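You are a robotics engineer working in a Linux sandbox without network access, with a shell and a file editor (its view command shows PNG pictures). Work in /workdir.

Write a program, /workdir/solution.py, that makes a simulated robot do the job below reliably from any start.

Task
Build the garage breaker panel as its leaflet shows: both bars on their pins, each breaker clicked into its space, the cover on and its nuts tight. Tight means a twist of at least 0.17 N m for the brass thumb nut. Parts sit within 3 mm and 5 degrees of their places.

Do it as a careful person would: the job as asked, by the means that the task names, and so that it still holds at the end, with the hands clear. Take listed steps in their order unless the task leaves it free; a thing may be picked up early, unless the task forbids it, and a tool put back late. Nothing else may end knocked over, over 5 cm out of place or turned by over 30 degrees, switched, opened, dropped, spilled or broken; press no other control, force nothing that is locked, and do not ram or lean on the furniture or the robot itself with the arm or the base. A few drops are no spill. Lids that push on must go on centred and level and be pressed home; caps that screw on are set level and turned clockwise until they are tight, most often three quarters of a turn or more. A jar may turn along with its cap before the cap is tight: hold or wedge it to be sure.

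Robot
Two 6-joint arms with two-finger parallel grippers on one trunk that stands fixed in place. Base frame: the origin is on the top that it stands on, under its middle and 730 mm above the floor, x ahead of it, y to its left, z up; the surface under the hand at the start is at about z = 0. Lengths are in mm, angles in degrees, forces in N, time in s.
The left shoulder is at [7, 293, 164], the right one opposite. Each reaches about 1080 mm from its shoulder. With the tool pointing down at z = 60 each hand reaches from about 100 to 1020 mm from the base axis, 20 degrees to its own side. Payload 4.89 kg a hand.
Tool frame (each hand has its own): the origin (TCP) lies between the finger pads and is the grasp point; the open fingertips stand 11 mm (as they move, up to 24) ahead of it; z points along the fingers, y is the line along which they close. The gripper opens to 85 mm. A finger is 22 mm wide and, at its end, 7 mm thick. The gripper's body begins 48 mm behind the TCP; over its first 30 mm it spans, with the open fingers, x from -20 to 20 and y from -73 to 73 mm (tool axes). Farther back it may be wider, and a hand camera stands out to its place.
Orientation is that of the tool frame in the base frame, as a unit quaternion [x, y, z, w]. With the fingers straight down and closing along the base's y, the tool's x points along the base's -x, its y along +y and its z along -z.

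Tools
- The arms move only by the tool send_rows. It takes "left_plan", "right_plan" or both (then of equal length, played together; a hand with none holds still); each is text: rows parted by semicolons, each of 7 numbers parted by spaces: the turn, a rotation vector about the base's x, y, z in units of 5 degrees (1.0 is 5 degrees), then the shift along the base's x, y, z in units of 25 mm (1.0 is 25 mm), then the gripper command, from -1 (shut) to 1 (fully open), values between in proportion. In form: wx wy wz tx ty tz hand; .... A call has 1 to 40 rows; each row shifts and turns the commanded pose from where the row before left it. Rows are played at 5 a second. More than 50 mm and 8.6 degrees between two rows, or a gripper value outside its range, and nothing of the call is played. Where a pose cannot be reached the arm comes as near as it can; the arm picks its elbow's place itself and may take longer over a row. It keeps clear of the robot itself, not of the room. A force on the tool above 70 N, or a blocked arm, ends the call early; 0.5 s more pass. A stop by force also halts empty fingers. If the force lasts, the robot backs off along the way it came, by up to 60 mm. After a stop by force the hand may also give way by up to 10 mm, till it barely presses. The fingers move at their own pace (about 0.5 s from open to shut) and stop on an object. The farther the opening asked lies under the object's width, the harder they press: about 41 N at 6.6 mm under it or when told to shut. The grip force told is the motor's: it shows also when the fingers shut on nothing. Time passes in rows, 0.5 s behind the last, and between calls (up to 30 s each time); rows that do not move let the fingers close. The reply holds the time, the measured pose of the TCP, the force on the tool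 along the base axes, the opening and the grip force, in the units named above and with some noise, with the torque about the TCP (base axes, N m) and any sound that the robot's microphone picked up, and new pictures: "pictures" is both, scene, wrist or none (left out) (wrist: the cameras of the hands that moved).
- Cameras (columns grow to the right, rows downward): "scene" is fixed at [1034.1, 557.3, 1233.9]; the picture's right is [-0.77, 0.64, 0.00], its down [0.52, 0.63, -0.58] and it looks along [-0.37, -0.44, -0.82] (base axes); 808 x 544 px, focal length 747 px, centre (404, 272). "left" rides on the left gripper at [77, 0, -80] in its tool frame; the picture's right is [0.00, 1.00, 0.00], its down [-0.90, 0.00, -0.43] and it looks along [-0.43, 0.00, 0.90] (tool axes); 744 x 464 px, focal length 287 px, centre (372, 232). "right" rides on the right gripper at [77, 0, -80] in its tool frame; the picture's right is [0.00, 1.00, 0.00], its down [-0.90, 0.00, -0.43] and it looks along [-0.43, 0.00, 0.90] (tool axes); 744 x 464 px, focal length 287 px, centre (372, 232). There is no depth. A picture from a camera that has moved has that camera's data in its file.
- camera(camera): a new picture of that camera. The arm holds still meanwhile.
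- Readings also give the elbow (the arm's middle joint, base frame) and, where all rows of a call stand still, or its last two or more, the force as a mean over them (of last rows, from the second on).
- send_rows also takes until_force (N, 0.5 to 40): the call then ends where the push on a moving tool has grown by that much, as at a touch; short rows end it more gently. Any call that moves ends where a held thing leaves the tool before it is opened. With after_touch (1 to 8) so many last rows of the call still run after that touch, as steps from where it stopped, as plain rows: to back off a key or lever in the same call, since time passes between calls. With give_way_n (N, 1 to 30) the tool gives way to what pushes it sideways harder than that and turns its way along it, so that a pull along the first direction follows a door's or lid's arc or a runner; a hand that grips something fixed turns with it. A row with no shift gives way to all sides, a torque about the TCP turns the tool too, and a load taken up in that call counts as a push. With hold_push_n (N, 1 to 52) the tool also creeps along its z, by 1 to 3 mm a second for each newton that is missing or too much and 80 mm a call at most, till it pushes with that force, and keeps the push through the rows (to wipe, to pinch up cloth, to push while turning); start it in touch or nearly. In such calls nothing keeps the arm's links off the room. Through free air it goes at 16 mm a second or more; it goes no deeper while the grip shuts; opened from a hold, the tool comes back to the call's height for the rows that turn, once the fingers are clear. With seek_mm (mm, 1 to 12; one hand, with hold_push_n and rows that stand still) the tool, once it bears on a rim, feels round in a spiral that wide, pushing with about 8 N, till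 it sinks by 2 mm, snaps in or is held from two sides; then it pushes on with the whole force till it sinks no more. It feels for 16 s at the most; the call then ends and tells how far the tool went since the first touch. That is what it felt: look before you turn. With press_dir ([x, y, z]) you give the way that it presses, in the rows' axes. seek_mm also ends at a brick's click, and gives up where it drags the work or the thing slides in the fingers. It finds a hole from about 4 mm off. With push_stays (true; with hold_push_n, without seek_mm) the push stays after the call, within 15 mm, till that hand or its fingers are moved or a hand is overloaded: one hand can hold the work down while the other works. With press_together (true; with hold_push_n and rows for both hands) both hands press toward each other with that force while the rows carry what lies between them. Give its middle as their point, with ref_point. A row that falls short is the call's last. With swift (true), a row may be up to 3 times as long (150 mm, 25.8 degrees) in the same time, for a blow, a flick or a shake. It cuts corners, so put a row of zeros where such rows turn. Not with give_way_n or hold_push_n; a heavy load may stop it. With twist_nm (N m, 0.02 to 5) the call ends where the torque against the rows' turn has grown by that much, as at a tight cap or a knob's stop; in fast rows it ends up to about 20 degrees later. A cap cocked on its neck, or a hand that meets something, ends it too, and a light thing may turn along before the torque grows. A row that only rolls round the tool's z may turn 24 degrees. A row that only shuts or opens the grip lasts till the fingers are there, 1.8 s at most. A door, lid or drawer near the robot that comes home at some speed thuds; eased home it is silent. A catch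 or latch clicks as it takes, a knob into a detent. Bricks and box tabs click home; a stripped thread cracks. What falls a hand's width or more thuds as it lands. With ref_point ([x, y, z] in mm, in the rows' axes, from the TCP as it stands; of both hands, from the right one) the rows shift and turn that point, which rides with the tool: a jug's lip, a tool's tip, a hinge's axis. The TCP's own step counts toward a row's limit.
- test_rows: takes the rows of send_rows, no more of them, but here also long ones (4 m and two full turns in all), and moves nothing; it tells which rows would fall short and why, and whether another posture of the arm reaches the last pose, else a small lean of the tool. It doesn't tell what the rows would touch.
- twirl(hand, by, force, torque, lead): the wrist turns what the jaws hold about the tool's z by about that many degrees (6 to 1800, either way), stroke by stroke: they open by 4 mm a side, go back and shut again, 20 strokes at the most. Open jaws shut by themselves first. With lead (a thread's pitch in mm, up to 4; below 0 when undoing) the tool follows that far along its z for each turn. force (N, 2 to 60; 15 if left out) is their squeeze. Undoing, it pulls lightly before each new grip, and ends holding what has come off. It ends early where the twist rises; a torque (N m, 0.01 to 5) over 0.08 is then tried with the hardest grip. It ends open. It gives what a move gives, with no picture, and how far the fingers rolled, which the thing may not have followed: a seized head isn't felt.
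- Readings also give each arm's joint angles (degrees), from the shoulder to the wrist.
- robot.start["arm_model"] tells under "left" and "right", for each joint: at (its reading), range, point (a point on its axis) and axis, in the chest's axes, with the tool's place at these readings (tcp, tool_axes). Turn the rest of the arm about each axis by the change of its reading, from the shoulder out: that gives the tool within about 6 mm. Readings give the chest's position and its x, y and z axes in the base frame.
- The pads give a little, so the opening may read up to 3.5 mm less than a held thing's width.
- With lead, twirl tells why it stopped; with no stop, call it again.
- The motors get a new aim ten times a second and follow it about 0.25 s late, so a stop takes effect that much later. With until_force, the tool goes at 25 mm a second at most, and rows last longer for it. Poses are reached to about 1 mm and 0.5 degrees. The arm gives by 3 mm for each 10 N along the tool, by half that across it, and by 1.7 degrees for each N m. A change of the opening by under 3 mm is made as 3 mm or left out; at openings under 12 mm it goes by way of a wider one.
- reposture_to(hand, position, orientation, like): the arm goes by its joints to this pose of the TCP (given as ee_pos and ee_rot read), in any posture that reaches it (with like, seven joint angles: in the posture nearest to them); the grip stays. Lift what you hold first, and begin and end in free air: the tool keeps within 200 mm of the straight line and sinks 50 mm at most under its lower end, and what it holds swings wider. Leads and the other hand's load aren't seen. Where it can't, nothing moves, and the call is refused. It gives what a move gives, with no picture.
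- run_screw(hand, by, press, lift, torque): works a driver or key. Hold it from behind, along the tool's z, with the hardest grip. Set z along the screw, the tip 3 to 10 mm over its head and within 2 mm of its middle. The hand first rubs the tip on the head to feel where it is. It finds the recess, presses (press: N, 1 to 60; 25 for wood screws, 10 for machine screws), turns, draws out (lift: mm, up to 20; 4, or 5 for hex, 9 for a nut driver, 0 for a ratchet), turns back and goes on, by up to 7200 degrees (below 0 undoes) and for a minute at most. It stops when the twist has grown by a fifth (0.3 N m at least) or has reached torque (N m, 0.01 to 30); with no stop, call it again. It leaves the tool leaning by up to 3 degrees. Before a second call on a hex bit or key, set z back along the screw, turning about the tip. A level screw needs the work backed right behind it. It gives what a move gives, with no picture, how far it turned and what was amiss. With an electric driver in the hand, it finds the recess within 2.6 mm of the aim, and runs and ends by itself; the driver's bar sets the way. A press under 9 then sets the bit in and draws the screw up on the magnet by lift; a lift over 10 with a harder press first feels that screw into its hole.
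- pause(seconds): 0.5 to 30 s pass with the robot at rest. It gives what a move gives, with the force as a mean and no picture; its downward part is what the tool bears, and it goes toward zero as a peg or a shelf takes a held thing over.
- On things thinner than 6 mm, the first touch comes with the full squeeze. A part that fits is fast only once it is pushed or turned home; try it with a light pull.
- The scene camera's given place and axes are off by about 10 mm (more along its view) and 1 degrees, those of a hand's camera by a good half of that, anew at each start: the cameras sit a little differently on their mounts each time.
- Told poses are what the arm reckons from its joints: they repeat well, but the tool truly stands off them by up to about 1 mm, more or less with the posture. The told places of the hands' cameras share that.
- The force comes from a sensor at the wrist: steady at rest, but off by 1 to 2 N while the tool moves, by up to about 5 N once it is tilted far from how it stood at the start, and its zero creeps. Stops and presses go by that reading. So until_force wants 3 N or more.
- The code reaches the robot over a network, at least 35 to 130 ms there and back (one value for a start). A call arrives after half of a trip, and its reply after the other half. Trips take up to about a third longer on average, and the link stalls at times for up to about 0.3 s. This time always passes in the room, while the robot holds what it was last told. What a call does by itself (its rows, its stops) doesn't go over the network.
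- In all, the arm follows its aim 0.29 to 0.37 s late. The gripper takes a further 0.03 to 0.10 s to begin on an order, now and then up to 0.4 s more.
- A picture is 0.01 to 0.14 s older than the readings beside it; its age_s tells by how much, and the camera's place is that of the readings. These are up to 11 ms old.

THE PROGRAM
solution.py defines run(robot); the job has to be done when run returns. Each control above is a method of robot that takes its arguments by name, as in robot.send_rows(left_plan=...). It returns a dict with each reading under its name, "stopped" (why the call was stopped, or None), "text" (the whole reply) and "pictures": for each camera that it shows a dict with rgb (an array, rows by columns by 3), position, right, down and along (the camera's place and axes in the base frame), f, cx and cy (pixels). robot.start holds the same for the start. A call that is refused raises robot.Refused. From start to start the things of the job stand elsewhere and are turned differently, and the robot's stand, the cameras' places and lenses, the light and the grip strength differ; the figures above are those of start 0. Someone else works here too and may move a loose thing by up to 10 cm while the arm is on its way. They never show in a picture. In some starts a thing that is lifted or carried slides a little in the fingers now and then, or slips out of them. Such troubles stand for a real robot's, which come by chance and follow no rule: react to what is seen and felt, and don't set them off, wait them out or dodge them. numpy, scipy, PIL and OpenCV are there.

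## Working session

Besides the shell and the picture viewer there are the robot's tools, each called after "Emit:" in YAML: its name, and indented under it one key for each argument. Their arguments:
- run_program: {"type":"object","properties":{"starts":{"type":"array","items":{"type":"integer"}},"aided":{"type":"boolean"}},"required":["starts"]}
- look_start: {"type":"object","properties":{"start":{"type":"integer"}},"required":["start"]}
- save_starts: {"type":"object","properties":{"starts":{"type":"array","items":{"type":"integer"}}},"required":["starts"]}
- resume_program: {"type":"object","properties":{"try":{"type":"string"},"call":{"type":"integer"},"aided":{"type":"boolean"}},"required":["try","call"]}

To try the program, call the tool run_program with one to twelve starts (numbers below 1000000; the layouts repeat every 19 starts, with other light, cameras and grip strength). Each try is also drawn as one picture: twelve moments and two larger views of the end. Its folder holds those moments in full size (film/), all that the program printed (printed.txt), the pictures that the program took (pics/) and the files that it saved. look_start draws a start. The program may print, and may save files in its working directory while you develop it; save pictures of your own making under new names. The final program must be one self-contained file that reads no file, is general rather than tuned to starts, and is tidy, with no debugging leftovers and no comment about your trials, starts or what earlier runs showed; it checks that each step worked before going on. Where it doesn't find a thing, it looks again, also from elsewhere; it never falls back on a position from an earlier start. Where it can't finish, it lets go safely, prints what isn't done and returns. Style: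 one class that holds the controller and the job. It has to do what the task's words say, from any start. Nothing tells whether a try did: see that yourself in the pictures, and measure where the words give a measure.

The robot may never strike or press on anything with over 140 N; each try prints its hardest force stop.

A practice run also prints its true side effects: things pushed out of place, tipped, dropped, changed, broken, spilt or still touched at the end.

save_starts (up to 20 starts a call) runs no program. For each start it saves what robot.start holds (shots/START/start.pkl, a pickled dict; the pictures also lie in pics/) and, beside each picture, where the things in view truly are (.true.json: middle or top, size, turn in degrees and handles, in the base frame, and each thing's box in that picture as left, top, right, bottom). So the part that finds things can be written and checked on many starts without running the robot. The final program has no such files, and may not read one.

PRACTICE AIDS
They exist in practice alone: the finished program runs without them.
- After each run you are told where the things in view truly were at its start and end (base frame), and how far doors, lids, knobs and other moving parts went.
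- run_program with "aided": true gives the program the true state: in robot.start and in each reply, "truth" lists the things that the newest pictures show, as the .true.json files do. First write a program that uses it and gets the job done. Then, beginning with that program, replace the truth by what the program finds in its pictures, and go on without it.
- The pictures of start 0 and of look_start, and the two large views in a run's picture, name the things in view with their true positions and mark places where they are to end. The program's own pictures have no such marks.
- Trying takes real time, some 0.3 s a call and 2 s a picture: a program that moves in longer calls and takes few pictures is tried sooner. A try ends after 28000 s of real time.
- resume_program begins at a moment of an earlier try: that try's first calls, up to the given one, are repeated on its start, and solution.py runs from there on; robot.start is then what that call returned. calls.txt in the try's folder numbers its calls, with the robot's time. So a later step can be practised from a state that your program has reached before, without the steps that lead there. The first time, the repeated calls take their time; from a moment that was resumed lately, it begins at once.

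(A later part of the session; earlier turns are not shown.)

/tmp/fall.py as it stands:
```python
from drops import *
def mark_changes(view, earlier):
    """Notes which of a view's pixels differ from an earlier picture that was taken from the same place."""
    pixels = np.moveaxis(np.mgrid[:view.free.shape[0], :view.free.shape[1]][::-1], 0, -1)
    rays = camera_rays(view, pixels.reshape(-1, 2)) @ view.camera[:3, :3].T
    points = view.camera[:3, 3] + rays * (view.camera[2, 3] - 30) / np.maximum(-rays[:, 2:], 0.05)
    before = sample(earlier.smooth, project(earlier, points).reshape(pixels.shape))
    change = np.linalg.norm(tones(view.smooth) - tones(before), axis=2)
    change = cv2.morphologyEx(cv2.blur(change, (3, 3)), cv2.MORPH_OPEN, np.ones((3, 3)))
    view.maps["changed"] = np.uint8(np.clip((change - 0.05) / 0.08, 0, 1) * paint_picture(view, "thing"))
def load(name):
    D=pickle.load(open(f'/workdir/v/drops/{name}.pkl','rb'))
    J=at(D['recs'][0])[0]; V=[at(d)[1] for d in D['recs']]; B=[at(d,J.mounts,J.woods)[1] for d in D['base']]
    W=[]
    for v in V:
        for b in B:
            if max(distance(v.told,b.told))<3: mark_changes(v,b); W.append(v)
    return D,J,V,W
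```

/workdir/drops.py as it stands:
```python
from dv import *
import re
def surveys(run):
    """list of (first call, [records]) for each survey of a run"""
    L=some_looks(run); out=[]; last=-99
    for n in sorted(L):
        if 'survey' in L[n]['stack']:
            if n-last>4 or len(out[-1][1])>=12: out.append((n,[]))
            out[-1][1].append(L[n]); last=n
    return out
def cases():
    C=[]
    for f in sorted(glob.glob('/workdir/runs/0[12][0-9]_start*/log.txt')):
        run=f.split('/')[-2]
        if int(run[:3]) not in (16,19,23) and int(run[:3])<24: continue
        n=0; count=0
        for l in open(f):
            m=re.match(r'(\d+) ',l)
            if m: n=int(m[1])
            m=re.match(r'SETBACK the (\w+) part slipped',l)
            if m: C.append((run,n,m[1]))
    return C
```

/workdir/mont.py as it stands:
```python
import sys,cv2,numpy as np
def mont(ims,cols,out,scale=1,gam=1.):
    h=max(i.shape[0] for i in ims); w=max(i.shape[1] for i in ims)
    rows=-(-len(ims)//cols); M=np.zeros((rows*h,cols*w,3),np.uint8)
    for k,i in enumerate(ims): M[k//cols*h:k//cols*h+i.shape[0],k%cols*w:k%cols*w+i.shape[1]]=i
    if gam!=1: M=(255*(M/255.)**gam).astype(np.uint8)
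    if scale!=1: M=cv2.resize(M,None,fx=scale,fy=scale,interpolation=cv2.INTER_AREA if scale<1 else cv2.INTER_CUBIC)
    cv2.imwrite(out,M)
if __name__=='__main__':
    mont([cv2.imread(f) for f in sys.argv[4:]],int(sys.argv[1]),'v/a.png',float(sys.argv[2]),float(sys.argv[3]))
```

```bash
cd /workdir && sed -n 225,312p src/60_job.py; cat fall.py; cat /tmp/p.py
```

```text
            self.park(hand)
        for spread in (0, 0.3, 0.3):
            views += self.survey(spread)
            self.true_up(views)
            board, board_quality = find_board(views)
            panel, panel_quality = find_panel(self.assembly, views)
            leaflet, leaflet_quality = find_leaflet(views, board)
            if min(board_quality, panel_quality, leaflet_quality / 2) > 0.15:
                break
        else:
            raise RuntimeError("the board, the panel and the leaflet were not all found")
        self.true_up(views, [(SHAPES["board"], board), (self.assembly, panel)])
        board, _ = fit(SHAPES["board"], board, views, sigma=LEVEL)
        self.board = board @ turn(Z, 180 * (moved(inverse(board), leaflet[:3, 3])[1] < 0))
        self.leaflet_home = leaflet
        self.ground = np.concatenate([TABLE, solid("board", board)])
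        self.take_stock(views)
        for part in self.loose:
            if part.kind in (*BARS, "cover") and part.place[2, 3] > BOARD + 4:
                length, breadth = (35, 16) if part.kind in BARS else (110, 70)
                blocks = box(-length, length, -breadth, breadth, BOARD - part.place[2, 3], 0)
                self.ground = np.concatenate([self.ground, placed(part.place, blocks[None])])

    def review(self, views, parts):
        """Refits those of the parts that the views show. Gives the ones that are no longer there."""
        gone = []
        for part in parts:
            others, near = self.scenery(part), showing(views, part.place[:3, 3])
            if sum(len(visible_edges(SHAPES[part.kind], part.place, view, others)[0]) for view in near) >= 45:
                freedom = 5 if len(near) > 1 and part.kind in POLES else 0.2
                place, rating = rated(part.kind, part.place, near, others, sigma=(8, 8, freedom, freedom, freedom, 8))
                if rating < LEAST_RATING:
                    gone.append(part)
                else:
                    part.place = settled(part.kind, place, self.ground)
        return gone

    def close_looks(self, point):
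        """Pictures of a point from close by, from up to three sides."""
        views, sights, things = [], [], self.things()
        hands = sorted(HANDS, key=lambda h: self.arms[h][1] * point[1])
        leans = [np.eye(4)] + [turn(yaw[:3, 1], tilt) for tilt in (25, 45) for yaw in YAWS[::4]]
        for back, lean, hand, yaw in itertools.product((120, 190), leans, hands, (-70, 70, 0, 160)):
            goal = pose(point) @ lean @ turn(Z, yaw) @ DOWN @ shift(z=-back)
            eye = (goal @ CAMERA_MOUNT)[:3, 3]
            if (len(views) < 3 and all(unit(eye - point) @ sight < 0.93 for sight in sights)
                    and gap(placed(goal, gripper_boxes(OPEN)), self.scenery()) > 20
                    and not hidden(eye, point[None], things, 15)[0] and self.reach(hand, goal, things) is not None):
                self.park(OTHER[hand])
                self.travel(hand, goal, OPEN)
                views.append(self.look(hand))
                sights.append(unit(eye - point))
        return views

    def inspect(self, kind, point):
        """Looks closely for a part of this kind round a point, and adds it to the known ones."""
        views = self.close_looks(point)
        if len(views) > 1:
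            place, rating = best((place, rating) for place, rating in find_parts(kind, 1, views, self.scenery(), self.board)
                                 if np.linalg.norm(solid(kind, place)[0, :3] - point) < 60)
            if rating > FAIR_RATING:
                self.loose.append(SimpleNamespace(kind=kind, place=settled(kind, place, self.ground)))

    def missing(self, kind):
        return sum(k == kind for k, _ in STEPS[len(self.fitted):]) - sum(part.kind == kind for part in self.loose)

    def take_stock(self, views):
        """Finds the leaflet and the panel, checks the known parts, and searches for those that are missing."""
        leaflet, leaflet_quality = find_leaflet(views, self.board)
        panel, quality = find_panel(self.assembly, views)
        if leaflet_quality < 0.3 or quality < 0.2:
            raise RuntimeError("the leaflet or the panel was not found")
        self.leaflet, self.panel = leaflet, panel
        self.forget(*self.review(views, self.loose))
        self.bare_wood, doubtful = paint_map(views, "wood", BOARD / 2, 5.0), []
        for kind in ("cover", *POLES, *BARS, "nut"):
            count = self.missing(kind)
            found = find_parts(kind, count, views, self.scenery(), self.board)[:count + 2] if count else []
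            for place, rating in found:
                if rating > SURE_RATING and self.missing(kind):
                    self.loose.append(SimpleNamespace(kind=kind, place=place))
                elif rating > 0.02:
                    doubtful.append((kind, solid(kind, place)[0, :3]))
        self.forget(*self.review(views, self.loose))
        kind, seat = STEPS[len(self.fitted)]
        place, rating = rated(kind, panel @ shift(z=2) @ seat, views, self.things(), sigma=(2, 2, 4, 1, 1, 1))
        if rating > FAIR_RATING and self.missing(kind):
            self.loose.append(SimpleNamespace(kind=kind, place=place))
from drops import *
def load(name):
    D=pickle.load(open(f'/workdir/v/drops/{name}.pkl','rb'))
    J=at(D['recs'][0])[0]; V=[at(d)[1] for d in D['recs']]
    run,n=name.rsplit('_',1)
    l=[l for l in open(f'/workdir/runs/{run}/log.txt') if l.startswith(n+' ')][0]
    D['point']=np.array([float(x) for x in re.search(r'\[(.*?)\]',l)[1].split()])
    return D,J,V
from fall import *
import sys
names=sorted(f[:-4] for f in os.listdir('v/drops'))
for name in names[int(os.environ['K'])::2]:
    D,J,V=load(name); c=np.array(D['truth']['centre'],float); k=D['kind']; t=time.time()
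    if k=='nut': continue
    T,q=find_fallen(k,D['point'],showing(V,D['point']*(1,1,0.3)),J.scenery(),np.random.default_rng(0))
    print(name,k,'off',np.linalg.norm((c-D['point'])[:2]).round(),(centre(k,T)-c).round(),'tilt',D['truth']['tilt'],round(np.degrees(np.arccos(T[2,2]))),'%.2f %.0fs'%(q,time.time()-t),flush=True)
```

```bash
cd /workdir && for r in 019_start39 019_start42; do echo == $r; grep -E "PLAN|SETBACK|DROP|STOCK" runs/$r/log.txt | cut -c1-230; tail -5 runs/$r/printed.txt | cut -c1-250; done; ls runs | tail -30; ls v/drops; cat fake.py; cat drops.py; cat dv.py
```

```text
== 019_start39
STOCK leaflet [350.3 -78.4  -0.    0.   -0.   98.9] panel [525.9 -30.9  12.   -0.   -0.   91.5] missing {}
PLAN call 36 step 0 silver silver right  cost 0.9 part [ 458.7 -338.    18.3    0.     0.    91.6] w 12 tilt 0
DROP silver
SETBACK the silver part slipped out of the right hand
STOCK leaflet [350.4 -78.5  -0.    0.   -0.   98.9] panel [525.9 -31.   12.   -0.    0.   91.6] missing {}
PLAN call 70 step 0 silver NONE 8s
PLAN call 70 step 0 silver NONE 1s
PLAN call 70 step 0 silver NONE 1s
PLAN call 70 step 0 silver NONE 1s
PLAN call 70 step 0 silver NONE 1s
SETBACK no silver part can be taken
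STOCK leaflet [350.1 -76.9  -0.   -0.   -0.   98.9] panel [525.9 -30.9  12.   -0.    0.   91.5] missing {}
PLAN call 96 step 0 silver NONE 1s
PLAN call 96 step 0 silver NONE 1s
PLAN call 96 step 0 silver NONE 1s
PLAN call 96 step 0 silver NONE 1s
PLAN call 96 step 0 silver NONE 1s
SETBACK no silver part can be taken
STOCK leaflet [350.3 -78.2  -0.    0.   -0.   98.9] panel [525.9 -30.9  12.   -0.    0.   91.5] missing {}
PLAN call 122 step 0 silver NONE 2s
PLAN call 122 step 0 silver NONE 1s
PLAN call 122 step 0 silver NONE 1s
PLAN call 122 step 0 silver NONE 1s
PLAN call 122 step 0 silver NONE 1s
SETBACK no silver part can be taken
STOCK leaflet [350.5 -79.    0.    0.   -0.   98.9] panel [525.8 -31.1  12.   -0.   -0.   91.5] missing {}
PLAN call 148 step 0 silver NONE 1s
PLAN call 148 step 0 silver NONE 1s
PLAN call 148 step 0 silver NONE 1s
PLAN call 148 step 0 silver NONE 1s
PLAN call 148 step 0 silver NONE 1s
SETBACK no silver part can be taken
STOCK leaflet [350.4 -78.6  -0.    0.   -0.   98.9] panel [525.9 -31.   12.   -0.   -0.   91.5] missing {}
PLAN call 174 step 0 silver NONE 1s
PLAN call 174 step 0 silver NONE 1s
PLAN call 174 step 0 silver NONE 1s
PLAN call 174 step 0 silver NONE 1s
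PLAN call 174 step 0 silver NONE 1s
SETBACK no silver part can be taken
STOCK leaflet [350.  -76.4  -0.   -0.   -0.   98.9] panel [525.9 -31.   12.   -0.    0.   91.5] missing {}
PLAN call 200 step 0 silver NONE 1s
PLAN call 200 step 0 silver NONE 1s
PLAN call 200 step 0 silver NONE 1s
PLAN call 200 step 0 silver NONE 1s
PLAN call 200 step 0 silver NONE 1s
SETBACK no silver part can be taken
STOCK leaflet [350.4 -78.5   0.    0.   -0.   98.9] panel [525.8 -31.   12.   -0.    0.   91.5] missing {}
PLAN call 226 step 0 silver NONE 1s
PLAN call 226 step 0 silver NONE 1s
PLAN call 226 step 0 silver NONE 1s
PLAN call 226 step 0 silver NONE 1s
PLAN call 226 step 0 silver NONE 2s
SETBACK no silver part can be taken
Setback: no silver part can be taken.
Setback: no silver part can be taken.
Setback: no silver part can be taken.
Stopped: the silver part could not be built in. Not done: silver, copper, white, blue, red, blue, yellow, green, red, blue, red, blue, cover, nut, nut, nut, nut
calls 226 clock 455.1 real 553 cpu 101
== 019_start42
STOCK leaflet [305.5 -45.6  -0.    0.   -0.   89.1] panel [469.1 -43.1  12.   -0.   -0.   88.7] missing {}
PLAN call 30 step 0 silver silver right  cost 0.9 part [ 387.3 -346.8   18.6   -0.    -0.    88.7] w 12 tilt 0
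DROP silver
SETBACK the silver part slipped out of the right hand
STOCK leaflet [305.6 -45.6  -0.    0.   -0.   89.1] panel [469.1 -43.1  12.   -0.   -0.   88.7] missing {}
PLAN call 64 step 0 silver NONE 6s
PLAN call 64 step 0 silver NONE 1s
PLAN call 64 step 0 silver NONE 1s
PLAN call 64 step 0 silver NONE 1s
PLAN call 64 step 0 silver NONE 1s
SETBACK no silver part can be taken
STOCK leaflet [305.7 -45.6  -0.    0.   -0.   89. ] panel [469.1 -43.1  12.   -0.    0.   88.7] missing {}
PLAN call 90 step 0 silver NONE 1s
PLAN call 90 step 0 silver NONE 1s
PLAN call 90 step 0 silver NONE 1s
PLAN call 90 step 0 silver NONE 1s
PLAN call 90 step 0 silver NONE 1s
SETBACK no silver part can be taken
STOCK leaflet [305.6 -45.6  -0.    0.   -0.   89.1] panel [469.1 -43.   12.   -0.   -0.   88.7] missing {}
PLAN call 116 step 0 silver NONE 1s
PLAN call 116 step 0 silver NONE 1s
PLAN call 116 step 0 silver NONE 1s
PLAN call 116 step 0 silver NONE 1s
PLAN call 116 step 0 silver NONE 1s
SETBACK no silver part can be taken
STOCK leaflet [305.7 -45.8   0.    0.   -0.   89.1] panel [469.1 -43.   12.   -0.    0.   88.7] missing {}
PLAN call 142 step 0 silver NONE 1s
PLAN call 142 step 0 silver NONE 1s
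PLAN call 142 step 0 silver NONE 1s
PLAN call 142 step 0 silver NONE 1s
PLAN call 142 step 0 silver NONE 1s
SETBACK no silver part can be taken
STOCK leaflet [305.7 -45.3  -0.    0.   -0.   89.1] panel [469.1 -43.   12.   -0.    0.   88.7] missing {}
PLAN call 168 step 0 silver NONE 1s
PLAN call 168 step 0 silver NONE 1s
PLAN call 168 step 0 silver NONE 1s
PLAN call 168 step 0 silver NONE 1s
PLAN call 168 step 0 silver NONE 1s
SETBACK no silver part can be taken
STOCK leaflet [305.8 -45.7  -0.    0.   -0.   89.1] panel [469.2 -43.   12.   -0.    0.   88.7] missing {}
PLAN call 194 step 0 silver NONE 1s
PLAN call 194 step 0 silver NONE 1s
PLAN call 194 step 0 silver NONE 1s
PLAN call 194 step 0 silver NONE 1s
PLAN call 194 step 0 silver NONE 1s
SETBACK no silver part can be taken
STOCK leaflet [305.7 -45.6   0.    0.   -0.   89. ] panel [469.1 -43.   12.   -0.   -0.   88.7] missing {}
PLAN call 220 step 0 silver NONE 1s
PLAN call 220 step 0 silver NONE 1s
PLAN call 220 step 0 silver NONE 1s
PLAN call 220 step 0 silver NONE 1s
PLAN call 220 step 0 silver NONE 1s
SETBACK no silver part can be taken
Setback: no silver part can be taken.
Setback: no silver part can be taken.
Setback: no silver part can be taken.
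Stopped: the silver part could not be built in. Not done: silver, copper, white, blue, red, blue, yellow, green, red, blue, red, blue, cover, nut, nut, nut, nut
calls 220 clock 449.8 real 548 cpu 98
016_start31
016_start32
016_start34
016_start35
016_start36
016_start37
017_start26
018_start26
019_start39
019_start40
019_start42
019_start44
019_start46
019_start48
019_start49
019_start52
019_start55
020_start40
021_start22
022_start22
023_start57
023_start58
023_start59
023_start62
023_start63
023_start64
023_start65
023_start67
023_start68
024_start39
016_start26_62.pkl
016_start32_369.pkl
016_start35_344.pkl
016_start36_316.pkl
016_start36_412.pkl
019_start39_43.pkl
019_start40_283.pkl
019_start40_354.pkl
019_start40_43.pkl
019_start40_434.pkl
019_start40_510.pkl
019_start40_875.pkl
019_start40_90.pkl
019_start42_37.pkl
019_start44_184.pkl
019_start44_232.pkl
019_start44_289.pkl
019_start44_379.pkl
019_start44_43.pkl
019_start44_456.pkl
019_start44_766.pkl
019_start44_89.pkl
019_start46_43.pkl
019_start48_37.pkl
019_start49_135.pkl
019_start49_219.pkl
019_start49_318.pkl
019_start49_36.pkl
019_start49_374.pkl
019_start49_511.pkl
019_start49_620.pkl
019_start49_806.pkl
019_start52_37.pkl
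019_start55_117.pkl
019_start55_207.pkl
019_start55_298.pkl
019_start55_36.pkl
019_start55_498.pkl
019_start55_594.pkl
023_start57_346.pkl
023_start59_184.pkl
023_start59_451.pkl
023_start59_69.pkl
023_start62_234.pkl
023_start62_293.pkl
023_start63_317.pkl
023_start67_303.pkl
023_start67_49.pkl
"""Kinematic stand-in for the robot, to try the planner offline."""
from dv import *
import dv,copy,traceback
class Fake:
    class Refused(Exception): pass
    def __init__(s,n):
        s.start=pickle.load(open(f'/workdir/shots/{n}/start.pkl','rb')); s.r={k:v for k,v in s.start.items() if k!='pictures'}; s.rows=0; s.calls=0; s.expect={}; s.job=None; s.worst={}
        s.r.update(text='',stopped=None)
    def put(s,h,T):
        q=arm_inverse(*ARM[h],T)
        if q is None: print('   !! unreachable row',h,show(T),[f.name for f in traceback.extract_stack()[-6:-2]]); return
        s.r[h+'_ee_pos']=T[:3,3]; s.r[h+'_ee_rot']=Rotation.from_matrix(T[:3,:3]).as_quat(); s.r[h+'_joint angles']=np.insert(q,2,0)
    def send_rows(s,**k):
        s.calls+=1; s.r=dict(s.r); J=s.job; J.reading=s.r
        for h in HANDS:
            if h+'_plan' not in k: continue
            for row in k[h+'_plan'].split(';'):
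                a=np.array(row.split(),float); T=J.tool(h); s.rows+=1
                assert np.linalg.norm(a[:3])*5<=8.6 and np.linalg.norm(a[3:6])*25<=50,row
                s.put(h,pose(T[:3,3]+a[3:6]*25,turn(a[:3],5)[:3,:3]@T[:3,:3]))
                w=(a[6]+1)/2*85; s.r[h+'_grip_width']=max(w,s.expect.get(h,0))
                if J.board is not None and abs(a[:6]).max()>.5:
                    B=J.arm_boxes(h); O=J.arm_boxes(OTHER[h])
                    who=[f.name for f in traceback.extract_stack() if f.filename.endswith('60_job.py')]
                    for name,g in (('links',arm_gap(B[:6],J.things(),20)),('hand',gap(B[6:],J.things(),20)),('other',gap(B[:18],O[:18],20))):
                        key=(name,'>'.join(w for w in who[-4:-1] if w not in('move','advance')))
                        s.worst[key]=min(s.worst.get(key,20),round(float(g),1))
        return s.r
    def twirl(s,**k): s.calls+=1; return dict(s.r,stopped='torque asked')
class Off(PanelJob):
    def look(s,h): s.pics+=1
    def review(s,*a): pass
    def gauge(s,*a): pass
    def sight(s,h,v,seat): return s.panel@seat
    def click(s,h): return True
    def take(s,h,part,place,g): s.robot.expect[h]=g.width; super().take(h,part,place,g)
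    def set_down(s,h,place): s.aim=settled(s.held[h].kind,place,s.ground); super().set_down(h,place)
    def inspect(s,kind,point): s.close_looks(point); s.loose.append(SimpleNamespace(kind=kind,place=s.aim))
    def take_stock(s,*a): s.log.append('SLIDE %.0f'%(inverse(s.leaflet_home)@s.leaflet)[0,3])
    def plan(s,kind,seat):
        t=time.time(); p=super().plan(kind,seat)
        if not p: s.log.append('%s NONE %.0fs'%(kind,time.time()-t)); return p
        tilt=np.degrees(np.arccos(min(1,-(p.part.place@p.grasp.tool)[2,2])))
        s.log.append('%s%s:%s%s t%.0f c%.0f %.0fs%s'%(kind[:3],'' if p.part.kind==kind else '>'+p.part.kind[:3],p.hand[0],'H' if p.final else 'A' if p.spot is not None else '',tilt,p.cost,time.time()-t,' TIGHT' if s.strain(p.hand,p.part.place@p.grasp.tool,s.things(p.part)) is None else '')); return p
def offline(n):
    r=Fake(n); J=Off(r); r.job=J; J.reading=r.r; J.pics=0; J.log=[]
    vars(J).update(pickle.load(open(f'/workdir/v/job{n}.pkl','rb')))
    for h in HANDS: r.put(h,PARK[h])
    dv.rated=lambda k,p,*a,**o:(p,1); dv.right_way_round=lambda k,p,*a:p
    return J
def play(n):
    J=offline(n); t=time.time()
    try:
        for kind,seat in STEPS:
            for _ in range(12):
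                if J.advance(kind,seat): break
            else: raise RuntimeError('loop')
        J.let_go(); res='OK'
    except RuntimeError as e: res='FAIL '+str(e)
    print(n,res,'%.0fs rows %d calls %d pics %d'%(time.time()-t,J.robot.rows,J.robot.calls,J.pics),'; '.join(J.log),{k:v for k,v in J.robot.worst.items() if v<3},flush=True)
    return J
COL={'white':(230,230,230),'green':(60,160,60),'blue':(200,100,40),'red':(40,40,220),'yellow':(40,210,230),'silver':(170,170,170),'copper':(40,90,180),'nut':(30,150,190),'cover':(200,200,200)}
def topview(J,extra=None,k=.55):
    im=np.full((int(900*k),int(1300*k),3),255,np.uint8); px=lambda P:np.c_[(650-P[:,1])*k,(1000-P[:,0])*k].astype(np.int32)
    def boxes(B,c,fill=True):
        for C in corners(B):
            h=cv2.convexHull(px(C))
            if fill: cv2.fillConvexPoly(im,h,c)
            cv2.polylines(im,[h],True,(0,0,0) if fill else c,1)
    boxes(J.ground[1:],(190,220,240)); boxes(placed(J.board,BEYOND),(200,200,255),False); boxes(J.things()[:1],(255,0,0),False); boxes(placed(J.panel,J.assembly.boxes[:4]),(120,120,120))
    for p in J.loose:
        B=solid(p.kind,p.place)
        if p.kind in POLES: boxes(B[:1],(70,70,70)); boxes(B[1:],COL[p.kind])
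        else: boxes(B,COL[p.kind])
    if extra is not None: boxes(extra,(255,0,255),False)
    return im
def upto(n):
    J=offline(n)
    try:
        for kind,seat in STEPS:
            for _ in range(5):
                if J.advance(kind,seat): break
            else: raise RuntimeError('loop')
    except RuntimeError as e: pass
    pickle.dump(({k:getattr(J,k) for k in ('board','panel','bare_wood','ground','leaflet','loose')},[s for _,s in J.fitted]),open(f'/workdir/v/fail{n}.pkl','wb'))
    return J
def failed(n):
    J=offline(n); d,seats=pickle.load(open(f'/workdir/v/fail{n}.pkl','rb')); vars(J).update(d)
    J.fitted=[(SHAPES[k],seat) for (k,_),seat in zip(STEPS,seats)]; J.assembly=joined([(SHAPES['panel'],np.eye(4))]+J.fitted); return J
import collections
def why_reach(J,hand,tool,ob):
    q=arm_inverse(*J.arms[hand],tool)
    if q is None: return 'ik'
    links,gr=arm_forward(*J.arms[hand],q)[1],placed(tool,sweep(OPEN,OPEN,0))
    g=arm_gap(links,ob[:1],7)
    if g<=3: return 'leaf%d'%(g//10*10)
    if arm_gap(links,ob,7)<=3: return 'links'
    if gap(gr,links[:3],16)<=15: return 'self'
    if gap(np.r_[links,gr],J.parked[OTHER[hand]],26)<=25: return 'parked'
    return None
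def why(J,part,grasps):
    C=collections.Counter(); things=J.things(part)
    for g,like in itertools.product(grasps,like_turns(part.kind)):
        tool=part.place@like@g.tool; tilt=np.degrees(np.arccos(np.clip(-tool[2,2],-1,1)))
        if tilt>STEEPEST: continue
        B=placed(tool,sweep(g.width,g.width+6,STANDOFF))
        if gap(B,J.ground,2)<=1.4: C['ground']+=1; continue
        if gap(B,things,8)<=1.4: C['room' if gap(B,J.things()[:7],8)<=1.4 else 'things']+=1; continue
        C[(g.width,int(tilt//15*15))+tuple(next(filter(None,(why_reach(J,h,t,things) for t in (tool, tool @ shift(z=-STANDOFF), shift(z=HOVER) @ tool))),'OK') for h in HANDS)]+=1
    return dict(C)
def state_of(run,call,n=0):
    d=pickle.load(open(f'/workdir/runs/{run}/state_{call}.pkl','rb'))
    J=offline(n); J.fitted=[(SHAPES[k],seat) for (k,_),seat in zip(STEPS,d.pop('seats'))]; d.pop('done'); d.pop('reading'); vars(J).update(d)
    J.assembly=joined([(SHAPES['panel'],np.eye(4))]+J.fitted); return J
from dv import *
import re
def surveys(run):
    """list of (first call, [records]) for each survey of a run"""
    L=some_looks(run); out=[]; last=-99
    for n in sorted(L):
        if 'survey' in L[n]['stack']:
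            if n-last>4 or len(out[-1][1])>=12: out.append((n,[]))
            out[-1][1].append(L[n]); last=n
    return out
def cases():
    C=[]
    for f in sorted(glob.glob('/workdir/runs/0[12][0-9]_start*/log.txt')):
        run=f.split('/')[-2]
        if int(run[:3]) not in (16,19,23) and int(run[:3])<24: continue
        n=0; count=0
        for l in open(f):
            m=re.match(r'(\d+) ',l)
            if m: n=int(m[1])
            m=re.match(r'SETBACK the (\w+) part slipped',l)
            if m: C.append((run,n,m[1]))
    return C
import glob,pickle,time,os,data
for f in sorted(glob.glob('/workdir/src/[1-6]*.py')): exec(compile(open(f).read(),f,'exec'))
from mont import mont
np.set_printoptions(linewidth=200,suppress=True,precision=2)
ARM={'left':(np.array([60,420,164.]),-1),'right':(np.array([60,-420,164.]),1)}
def mkview(p):
    if 'tools' not in p:
        T=pose(p['position'],np.array([p['right'],p['down'],p['along']]).T)@inverse(CAMERA_MOUNT); p=dict(p,tools={h:T for h in HANDS},widths={h:85 for h in HANDS},truth=None,tag='')
    B=np.concatenate([placed(p['tools'][h],gripper_boxes(p['widths'][h])) for h in HANDS])
    v=mount_view(take_view(p,p['hand'],B),np.eye(4),np.zeros(3)); v.tag=p['tag']; v.tools=p['tools']; v.widths=p['widths']; v.truth=p['truth']; return v
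def views(s,survey=True):
    V=[mkview(p) for p in data.pics(s)]; f=f'/workdir/v/cal{s}.pkl'
    if not os.path.exists(f): pickle.dump(calibrate([v for v in V if v.tag=='survey']),open(f,'wb'))
    M=pickle.load(open(f,'rb')); W={h:wood_tones([v for v in V if v.tag=='survey' and v.hand==h]) for h in HANDS}
    for v in V: mount_view(v,M[v.hand],W[v.hand])
    return [v for v in V if v.tag=='survey' or not survey]
def draw(v,items,others=None,crop=None,scale=2,gam=.8):
    im=cv2.resize((255*(v.rgb[:,:,::-1]/255.)**gam).astype(np.uint8),None,fx=scale,fy=scale,interpolation=cv2.INTER_CUBIC)
    for k,(m,T) in enumerate(items):
        O=np.concatenate([NO_BOXES]+[placed(t,n.boxes) for j,(n,t) in enumerate(items) if j!=k])
        i,c=visible_edges(m,T,v,O)
        for u in project(v,moved(T,m.edges[i,:3])):
            cv2.circle(im,tuple(((u+.5)*scale*16-8).astype(int)),12 if scale>1.5 else 6,(255,0,255) if k%2 else (0,255,0),-1,cv2.LINE_AA,4)
    if crop is not None:
        c,r=crop; u=((project(v,np.array(c,float))+.5)*scale).astype(int); im=cv2.copyMakeBorder(im,r,r,r,r,0); u=np.clip(u,0,[744*scale,464*scale]).astype(int); im=im[u[1]:u[1]+2*r,u[0]:u[0]+2*r]
    return im
def T_of(t): return shift(*t['centre'][:2],t['foot_top_z'][0])@turn(Z,t['yaw'])
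def show(T): return np.r_[T[:3,3],Rotation.from_matrix(T[:3,:3]).as_euler('xyz',degrees=True)]
NAMES={'white':'white','green':'green','blue':'blue','red':'red','yellow':'yellow','silver':'neutral','copper':'ground','nut':'brass'}
COUNT={'silver':1,'copper':1,'white':1,'green':1,'blue':4,'red':3,'yellow':1,'nut':4}
def centre(kind,T): return moved(T,(0,0,7 if kind=='nut' else 6.5 if kind in BARS else 33))
def some_looks(run,keep=lambda n:True):
    out={}
    with open(f'/workdir/runs/{run}/looks.pkl','rb') as f:
        while True:
            try: d=pickle.load(f)
            except EOFError: return out
            if keep(d['n']): out[d['n']]=d
looks=some_looks
class _R:
    class Refused(Exception): pass
    start=pickle.load(open('/workdir/shots/0/start.pkl','rb'))
def at(d,mounts=None,woods=None):
    """the job and the view at a look"""
    J=PanelJob(_R); st=dict(d['state']); J.fitted=[(SHAPES[k],seat) for (k,_),seat in zip(STEPS,st.pop('seats'))]; st.pop('done'); vars(J).update(st)
    J.assembly=joined([(SHAPES['panel'],np.eye(4))]+J.fitted)
    if mounts: J.mounts=mounts
    if woods: J.woods=woods
    p=dict(d['picture']); p['rgb']=cv2.imdecode(p['rgb'],1); return J,J.view_of(d['hand'],p)
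def sheet(ims,cols,name='a'):
    h=max(i.shape[0] for i in ims); w=max(i.shape[1] for i in ims)
    ims=[cv2.copyMakeBorder(i,0,h-i.shape[0],0,w-i.shape[1],0) for i in ims]; ims+=[0*ims[0]]*(-len(ims)%cols)
    cv2.imwrite(f'/workdir/v/{name}.png',np.vstack([np.hstack(ims[k:k+cols]) for k in range(0,len(ims),cols)]))
def first_views(run,s):
    """the two start pictures and the first survey of a run"""
    L=some_looks(f'{run}_start{s}',lambda n:n<31); K=[k for k in sorted(L) if 'survey' in L[k]['stack']]
    class R(_R): start=pickle.load(open(f'/workdir/shots/{s}/start.pkl','rb'))
    J=PanelJob(R); V=[J.view_of(h,R.start['pictures'][h]) for h in HANDS]+[at(L[k])[1] for k in K]
    tr={(t['name'],tuple(np.round(t['centre']))):t for k in K for t in L[k]['truth']}
    return J,V,list(tr.values())
def woods_of(run,s):
    V=first_views(run,s)[1]; return {h:wood_tones([v for v in V if v.hand==h]) for h in HANDS}
def six(T): return np.r_[T[:3,3],Rotation.from_matrix(T[:3,:3]).as_rotvec(degrees=True)]
```

```bash
cd /workdir && tail -60 solution.py
```

```text
    who = sys._getframe(1).f_code.co_qualname
    if who.startswith("PanelJob."): log("     fit", who[9:], len(model.boxes), "%.2f" % q, "moved", np.r_[difference(place, T)])
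    return T, q
def find_parts(kind, count, *a):
    F = _find(kind, count, *a)
    log("     find", kind, count, [(middle(kind, T).round().tolist(), quarter_turns(T), round(float(q), 2)) for T, q in F[:count + 1]])
    return F
class DevJob(PanelJob):
    def plan(s, kind, seat):
        if sys._getframe(1).f_code.co_name == "advance": pickle.dump(state(s), open("state_%d.pkl" % SPY.n, "wb"))
        t = time.time(); p = super().plan(kind, seat)
        if not p:
            log("PLAN call", SPY.n, "step", len(s.fitted), kind, "NONE", "%.0fs" % (time.time() - t)); return p
        log("PLAN call", SPY.n, "step", len(s.fitted), kind, p.part.kind, p.hand, "HANDOVER" if p.final else "ASIDE %s" % six(p.spot) if p.spot is not None else "", "cost %.1f" % p.cost,
            "part", six(p.part.place), "w", p.grasp.width, "tilt %.0f" % np.degrees(np.arccos(min(1, -(p.part.place @ p.grasp.tool)[2, 2]))))
        return p
    def gauge(s, hand, view):
        part = s.held[hand]; before = part.grip
        super().gauge(hand, view)
        log("     gauge", part.kind, "moved(tool axes)", np.r_[difference(before, part.grip)], "truth-est", truth_err(part.kind, s.tool(hand) @ part.grip))
    def take_stock(s, views):
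        super().take_stock(views); log("STOCK leaflet", six(s.leaflet), "panel", six(s.panel), "missing", {k: s.missing(k) for k in NAMES if s.missing(k)})
    def advance(s, kind, seat):
        try: return super().advance(kind, seat)
        except s.troubles as e:
            log("SETBACK", e); raise
def run(robot):
    global SPY
    SPY = Spy(robot)
    if RESUME:
        d = pickle.load(open("/workdir/runs/%s/state_%d.pkl" % RESUME, "rb")); SPY.n = RESUME[1]
        SPY.start = pickle.load(open("/workdir/shots/0/start.pkl", "rb"))
    J = SPY.job = DevJob(SPY)
    if RESUME:
        J.fitted = [(SHAPES[k], seat) for (k, _), seat in zip(STEPS, d.pop("seats"))]; d.pop("done"); vars(J).update(d); J.reading = robot.start
        J.assembly = joined([(SHAPES["panel"], np.eye(4))] + J.fitted); J.get_bearings = lambda: None
    t = time.time()
    try: J.build()
    except Exception:
        log(traceback.format_exc()); print(traceback.format_exc()[-900:])
    print("calls", SPY.n, "clock", J.reading["clock"], "real %.0f" % (time.time() - t), "cpu %.0f" % time.process_time())
def advance(s, kind, seat):
    part = [p for p in s.loose if p.kind == kind][0]; hand = "right"
    for force, d in ((4, 20), (8, -10), (3, 15)):
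        top = moved(part.place, (0, 0, 6)) + (0, 0, 6.5)
        away = unit((top - s.panel[:3, 3]) @ s.panel[:3, 0] * s.panel[:3, 0])
        start = frame(top + fingertip(0) * Z, -Z, cross(Z, away))
        if s.reach(hand, start, s.things()) is None: start = start @ turn(Z, 180)
        print("gap", gap(placed(start, gripper_boxes(0)), s.things(part)), six(start))
        s.travel(hand, shift(z=80) @ start, 0)
        s.move(hand, shift(z=8) @ start, step=10., still=0, until_force=6)
        s.move(hand, shift(z=-5) @ start, step=1., until_force=3)
        print("touch", s.tool(hand)[:3, 3] - start[:3, 3])
        s.move(hand, shift(*away * d) @ s.tool(hand), step=2., hold_push_n=force)
        print("dragged", s.tool(hand)[:3, 3] - start[:3, 3], s.reading["stopped"], s.reading["right_contact_force"])
        s.back_off(hand); s.grip(hand, 85)
        v = s.look(hand); t = [t for t in SPY.truth if "neutral" in t["name"]][0]; print(force, d, t)
        part.place = shift(*t["centre"]) @ turn(Z, t["yaw"]) @ shift(z=-6.5)
    sys.exit()
DevJob.advance = advance
```

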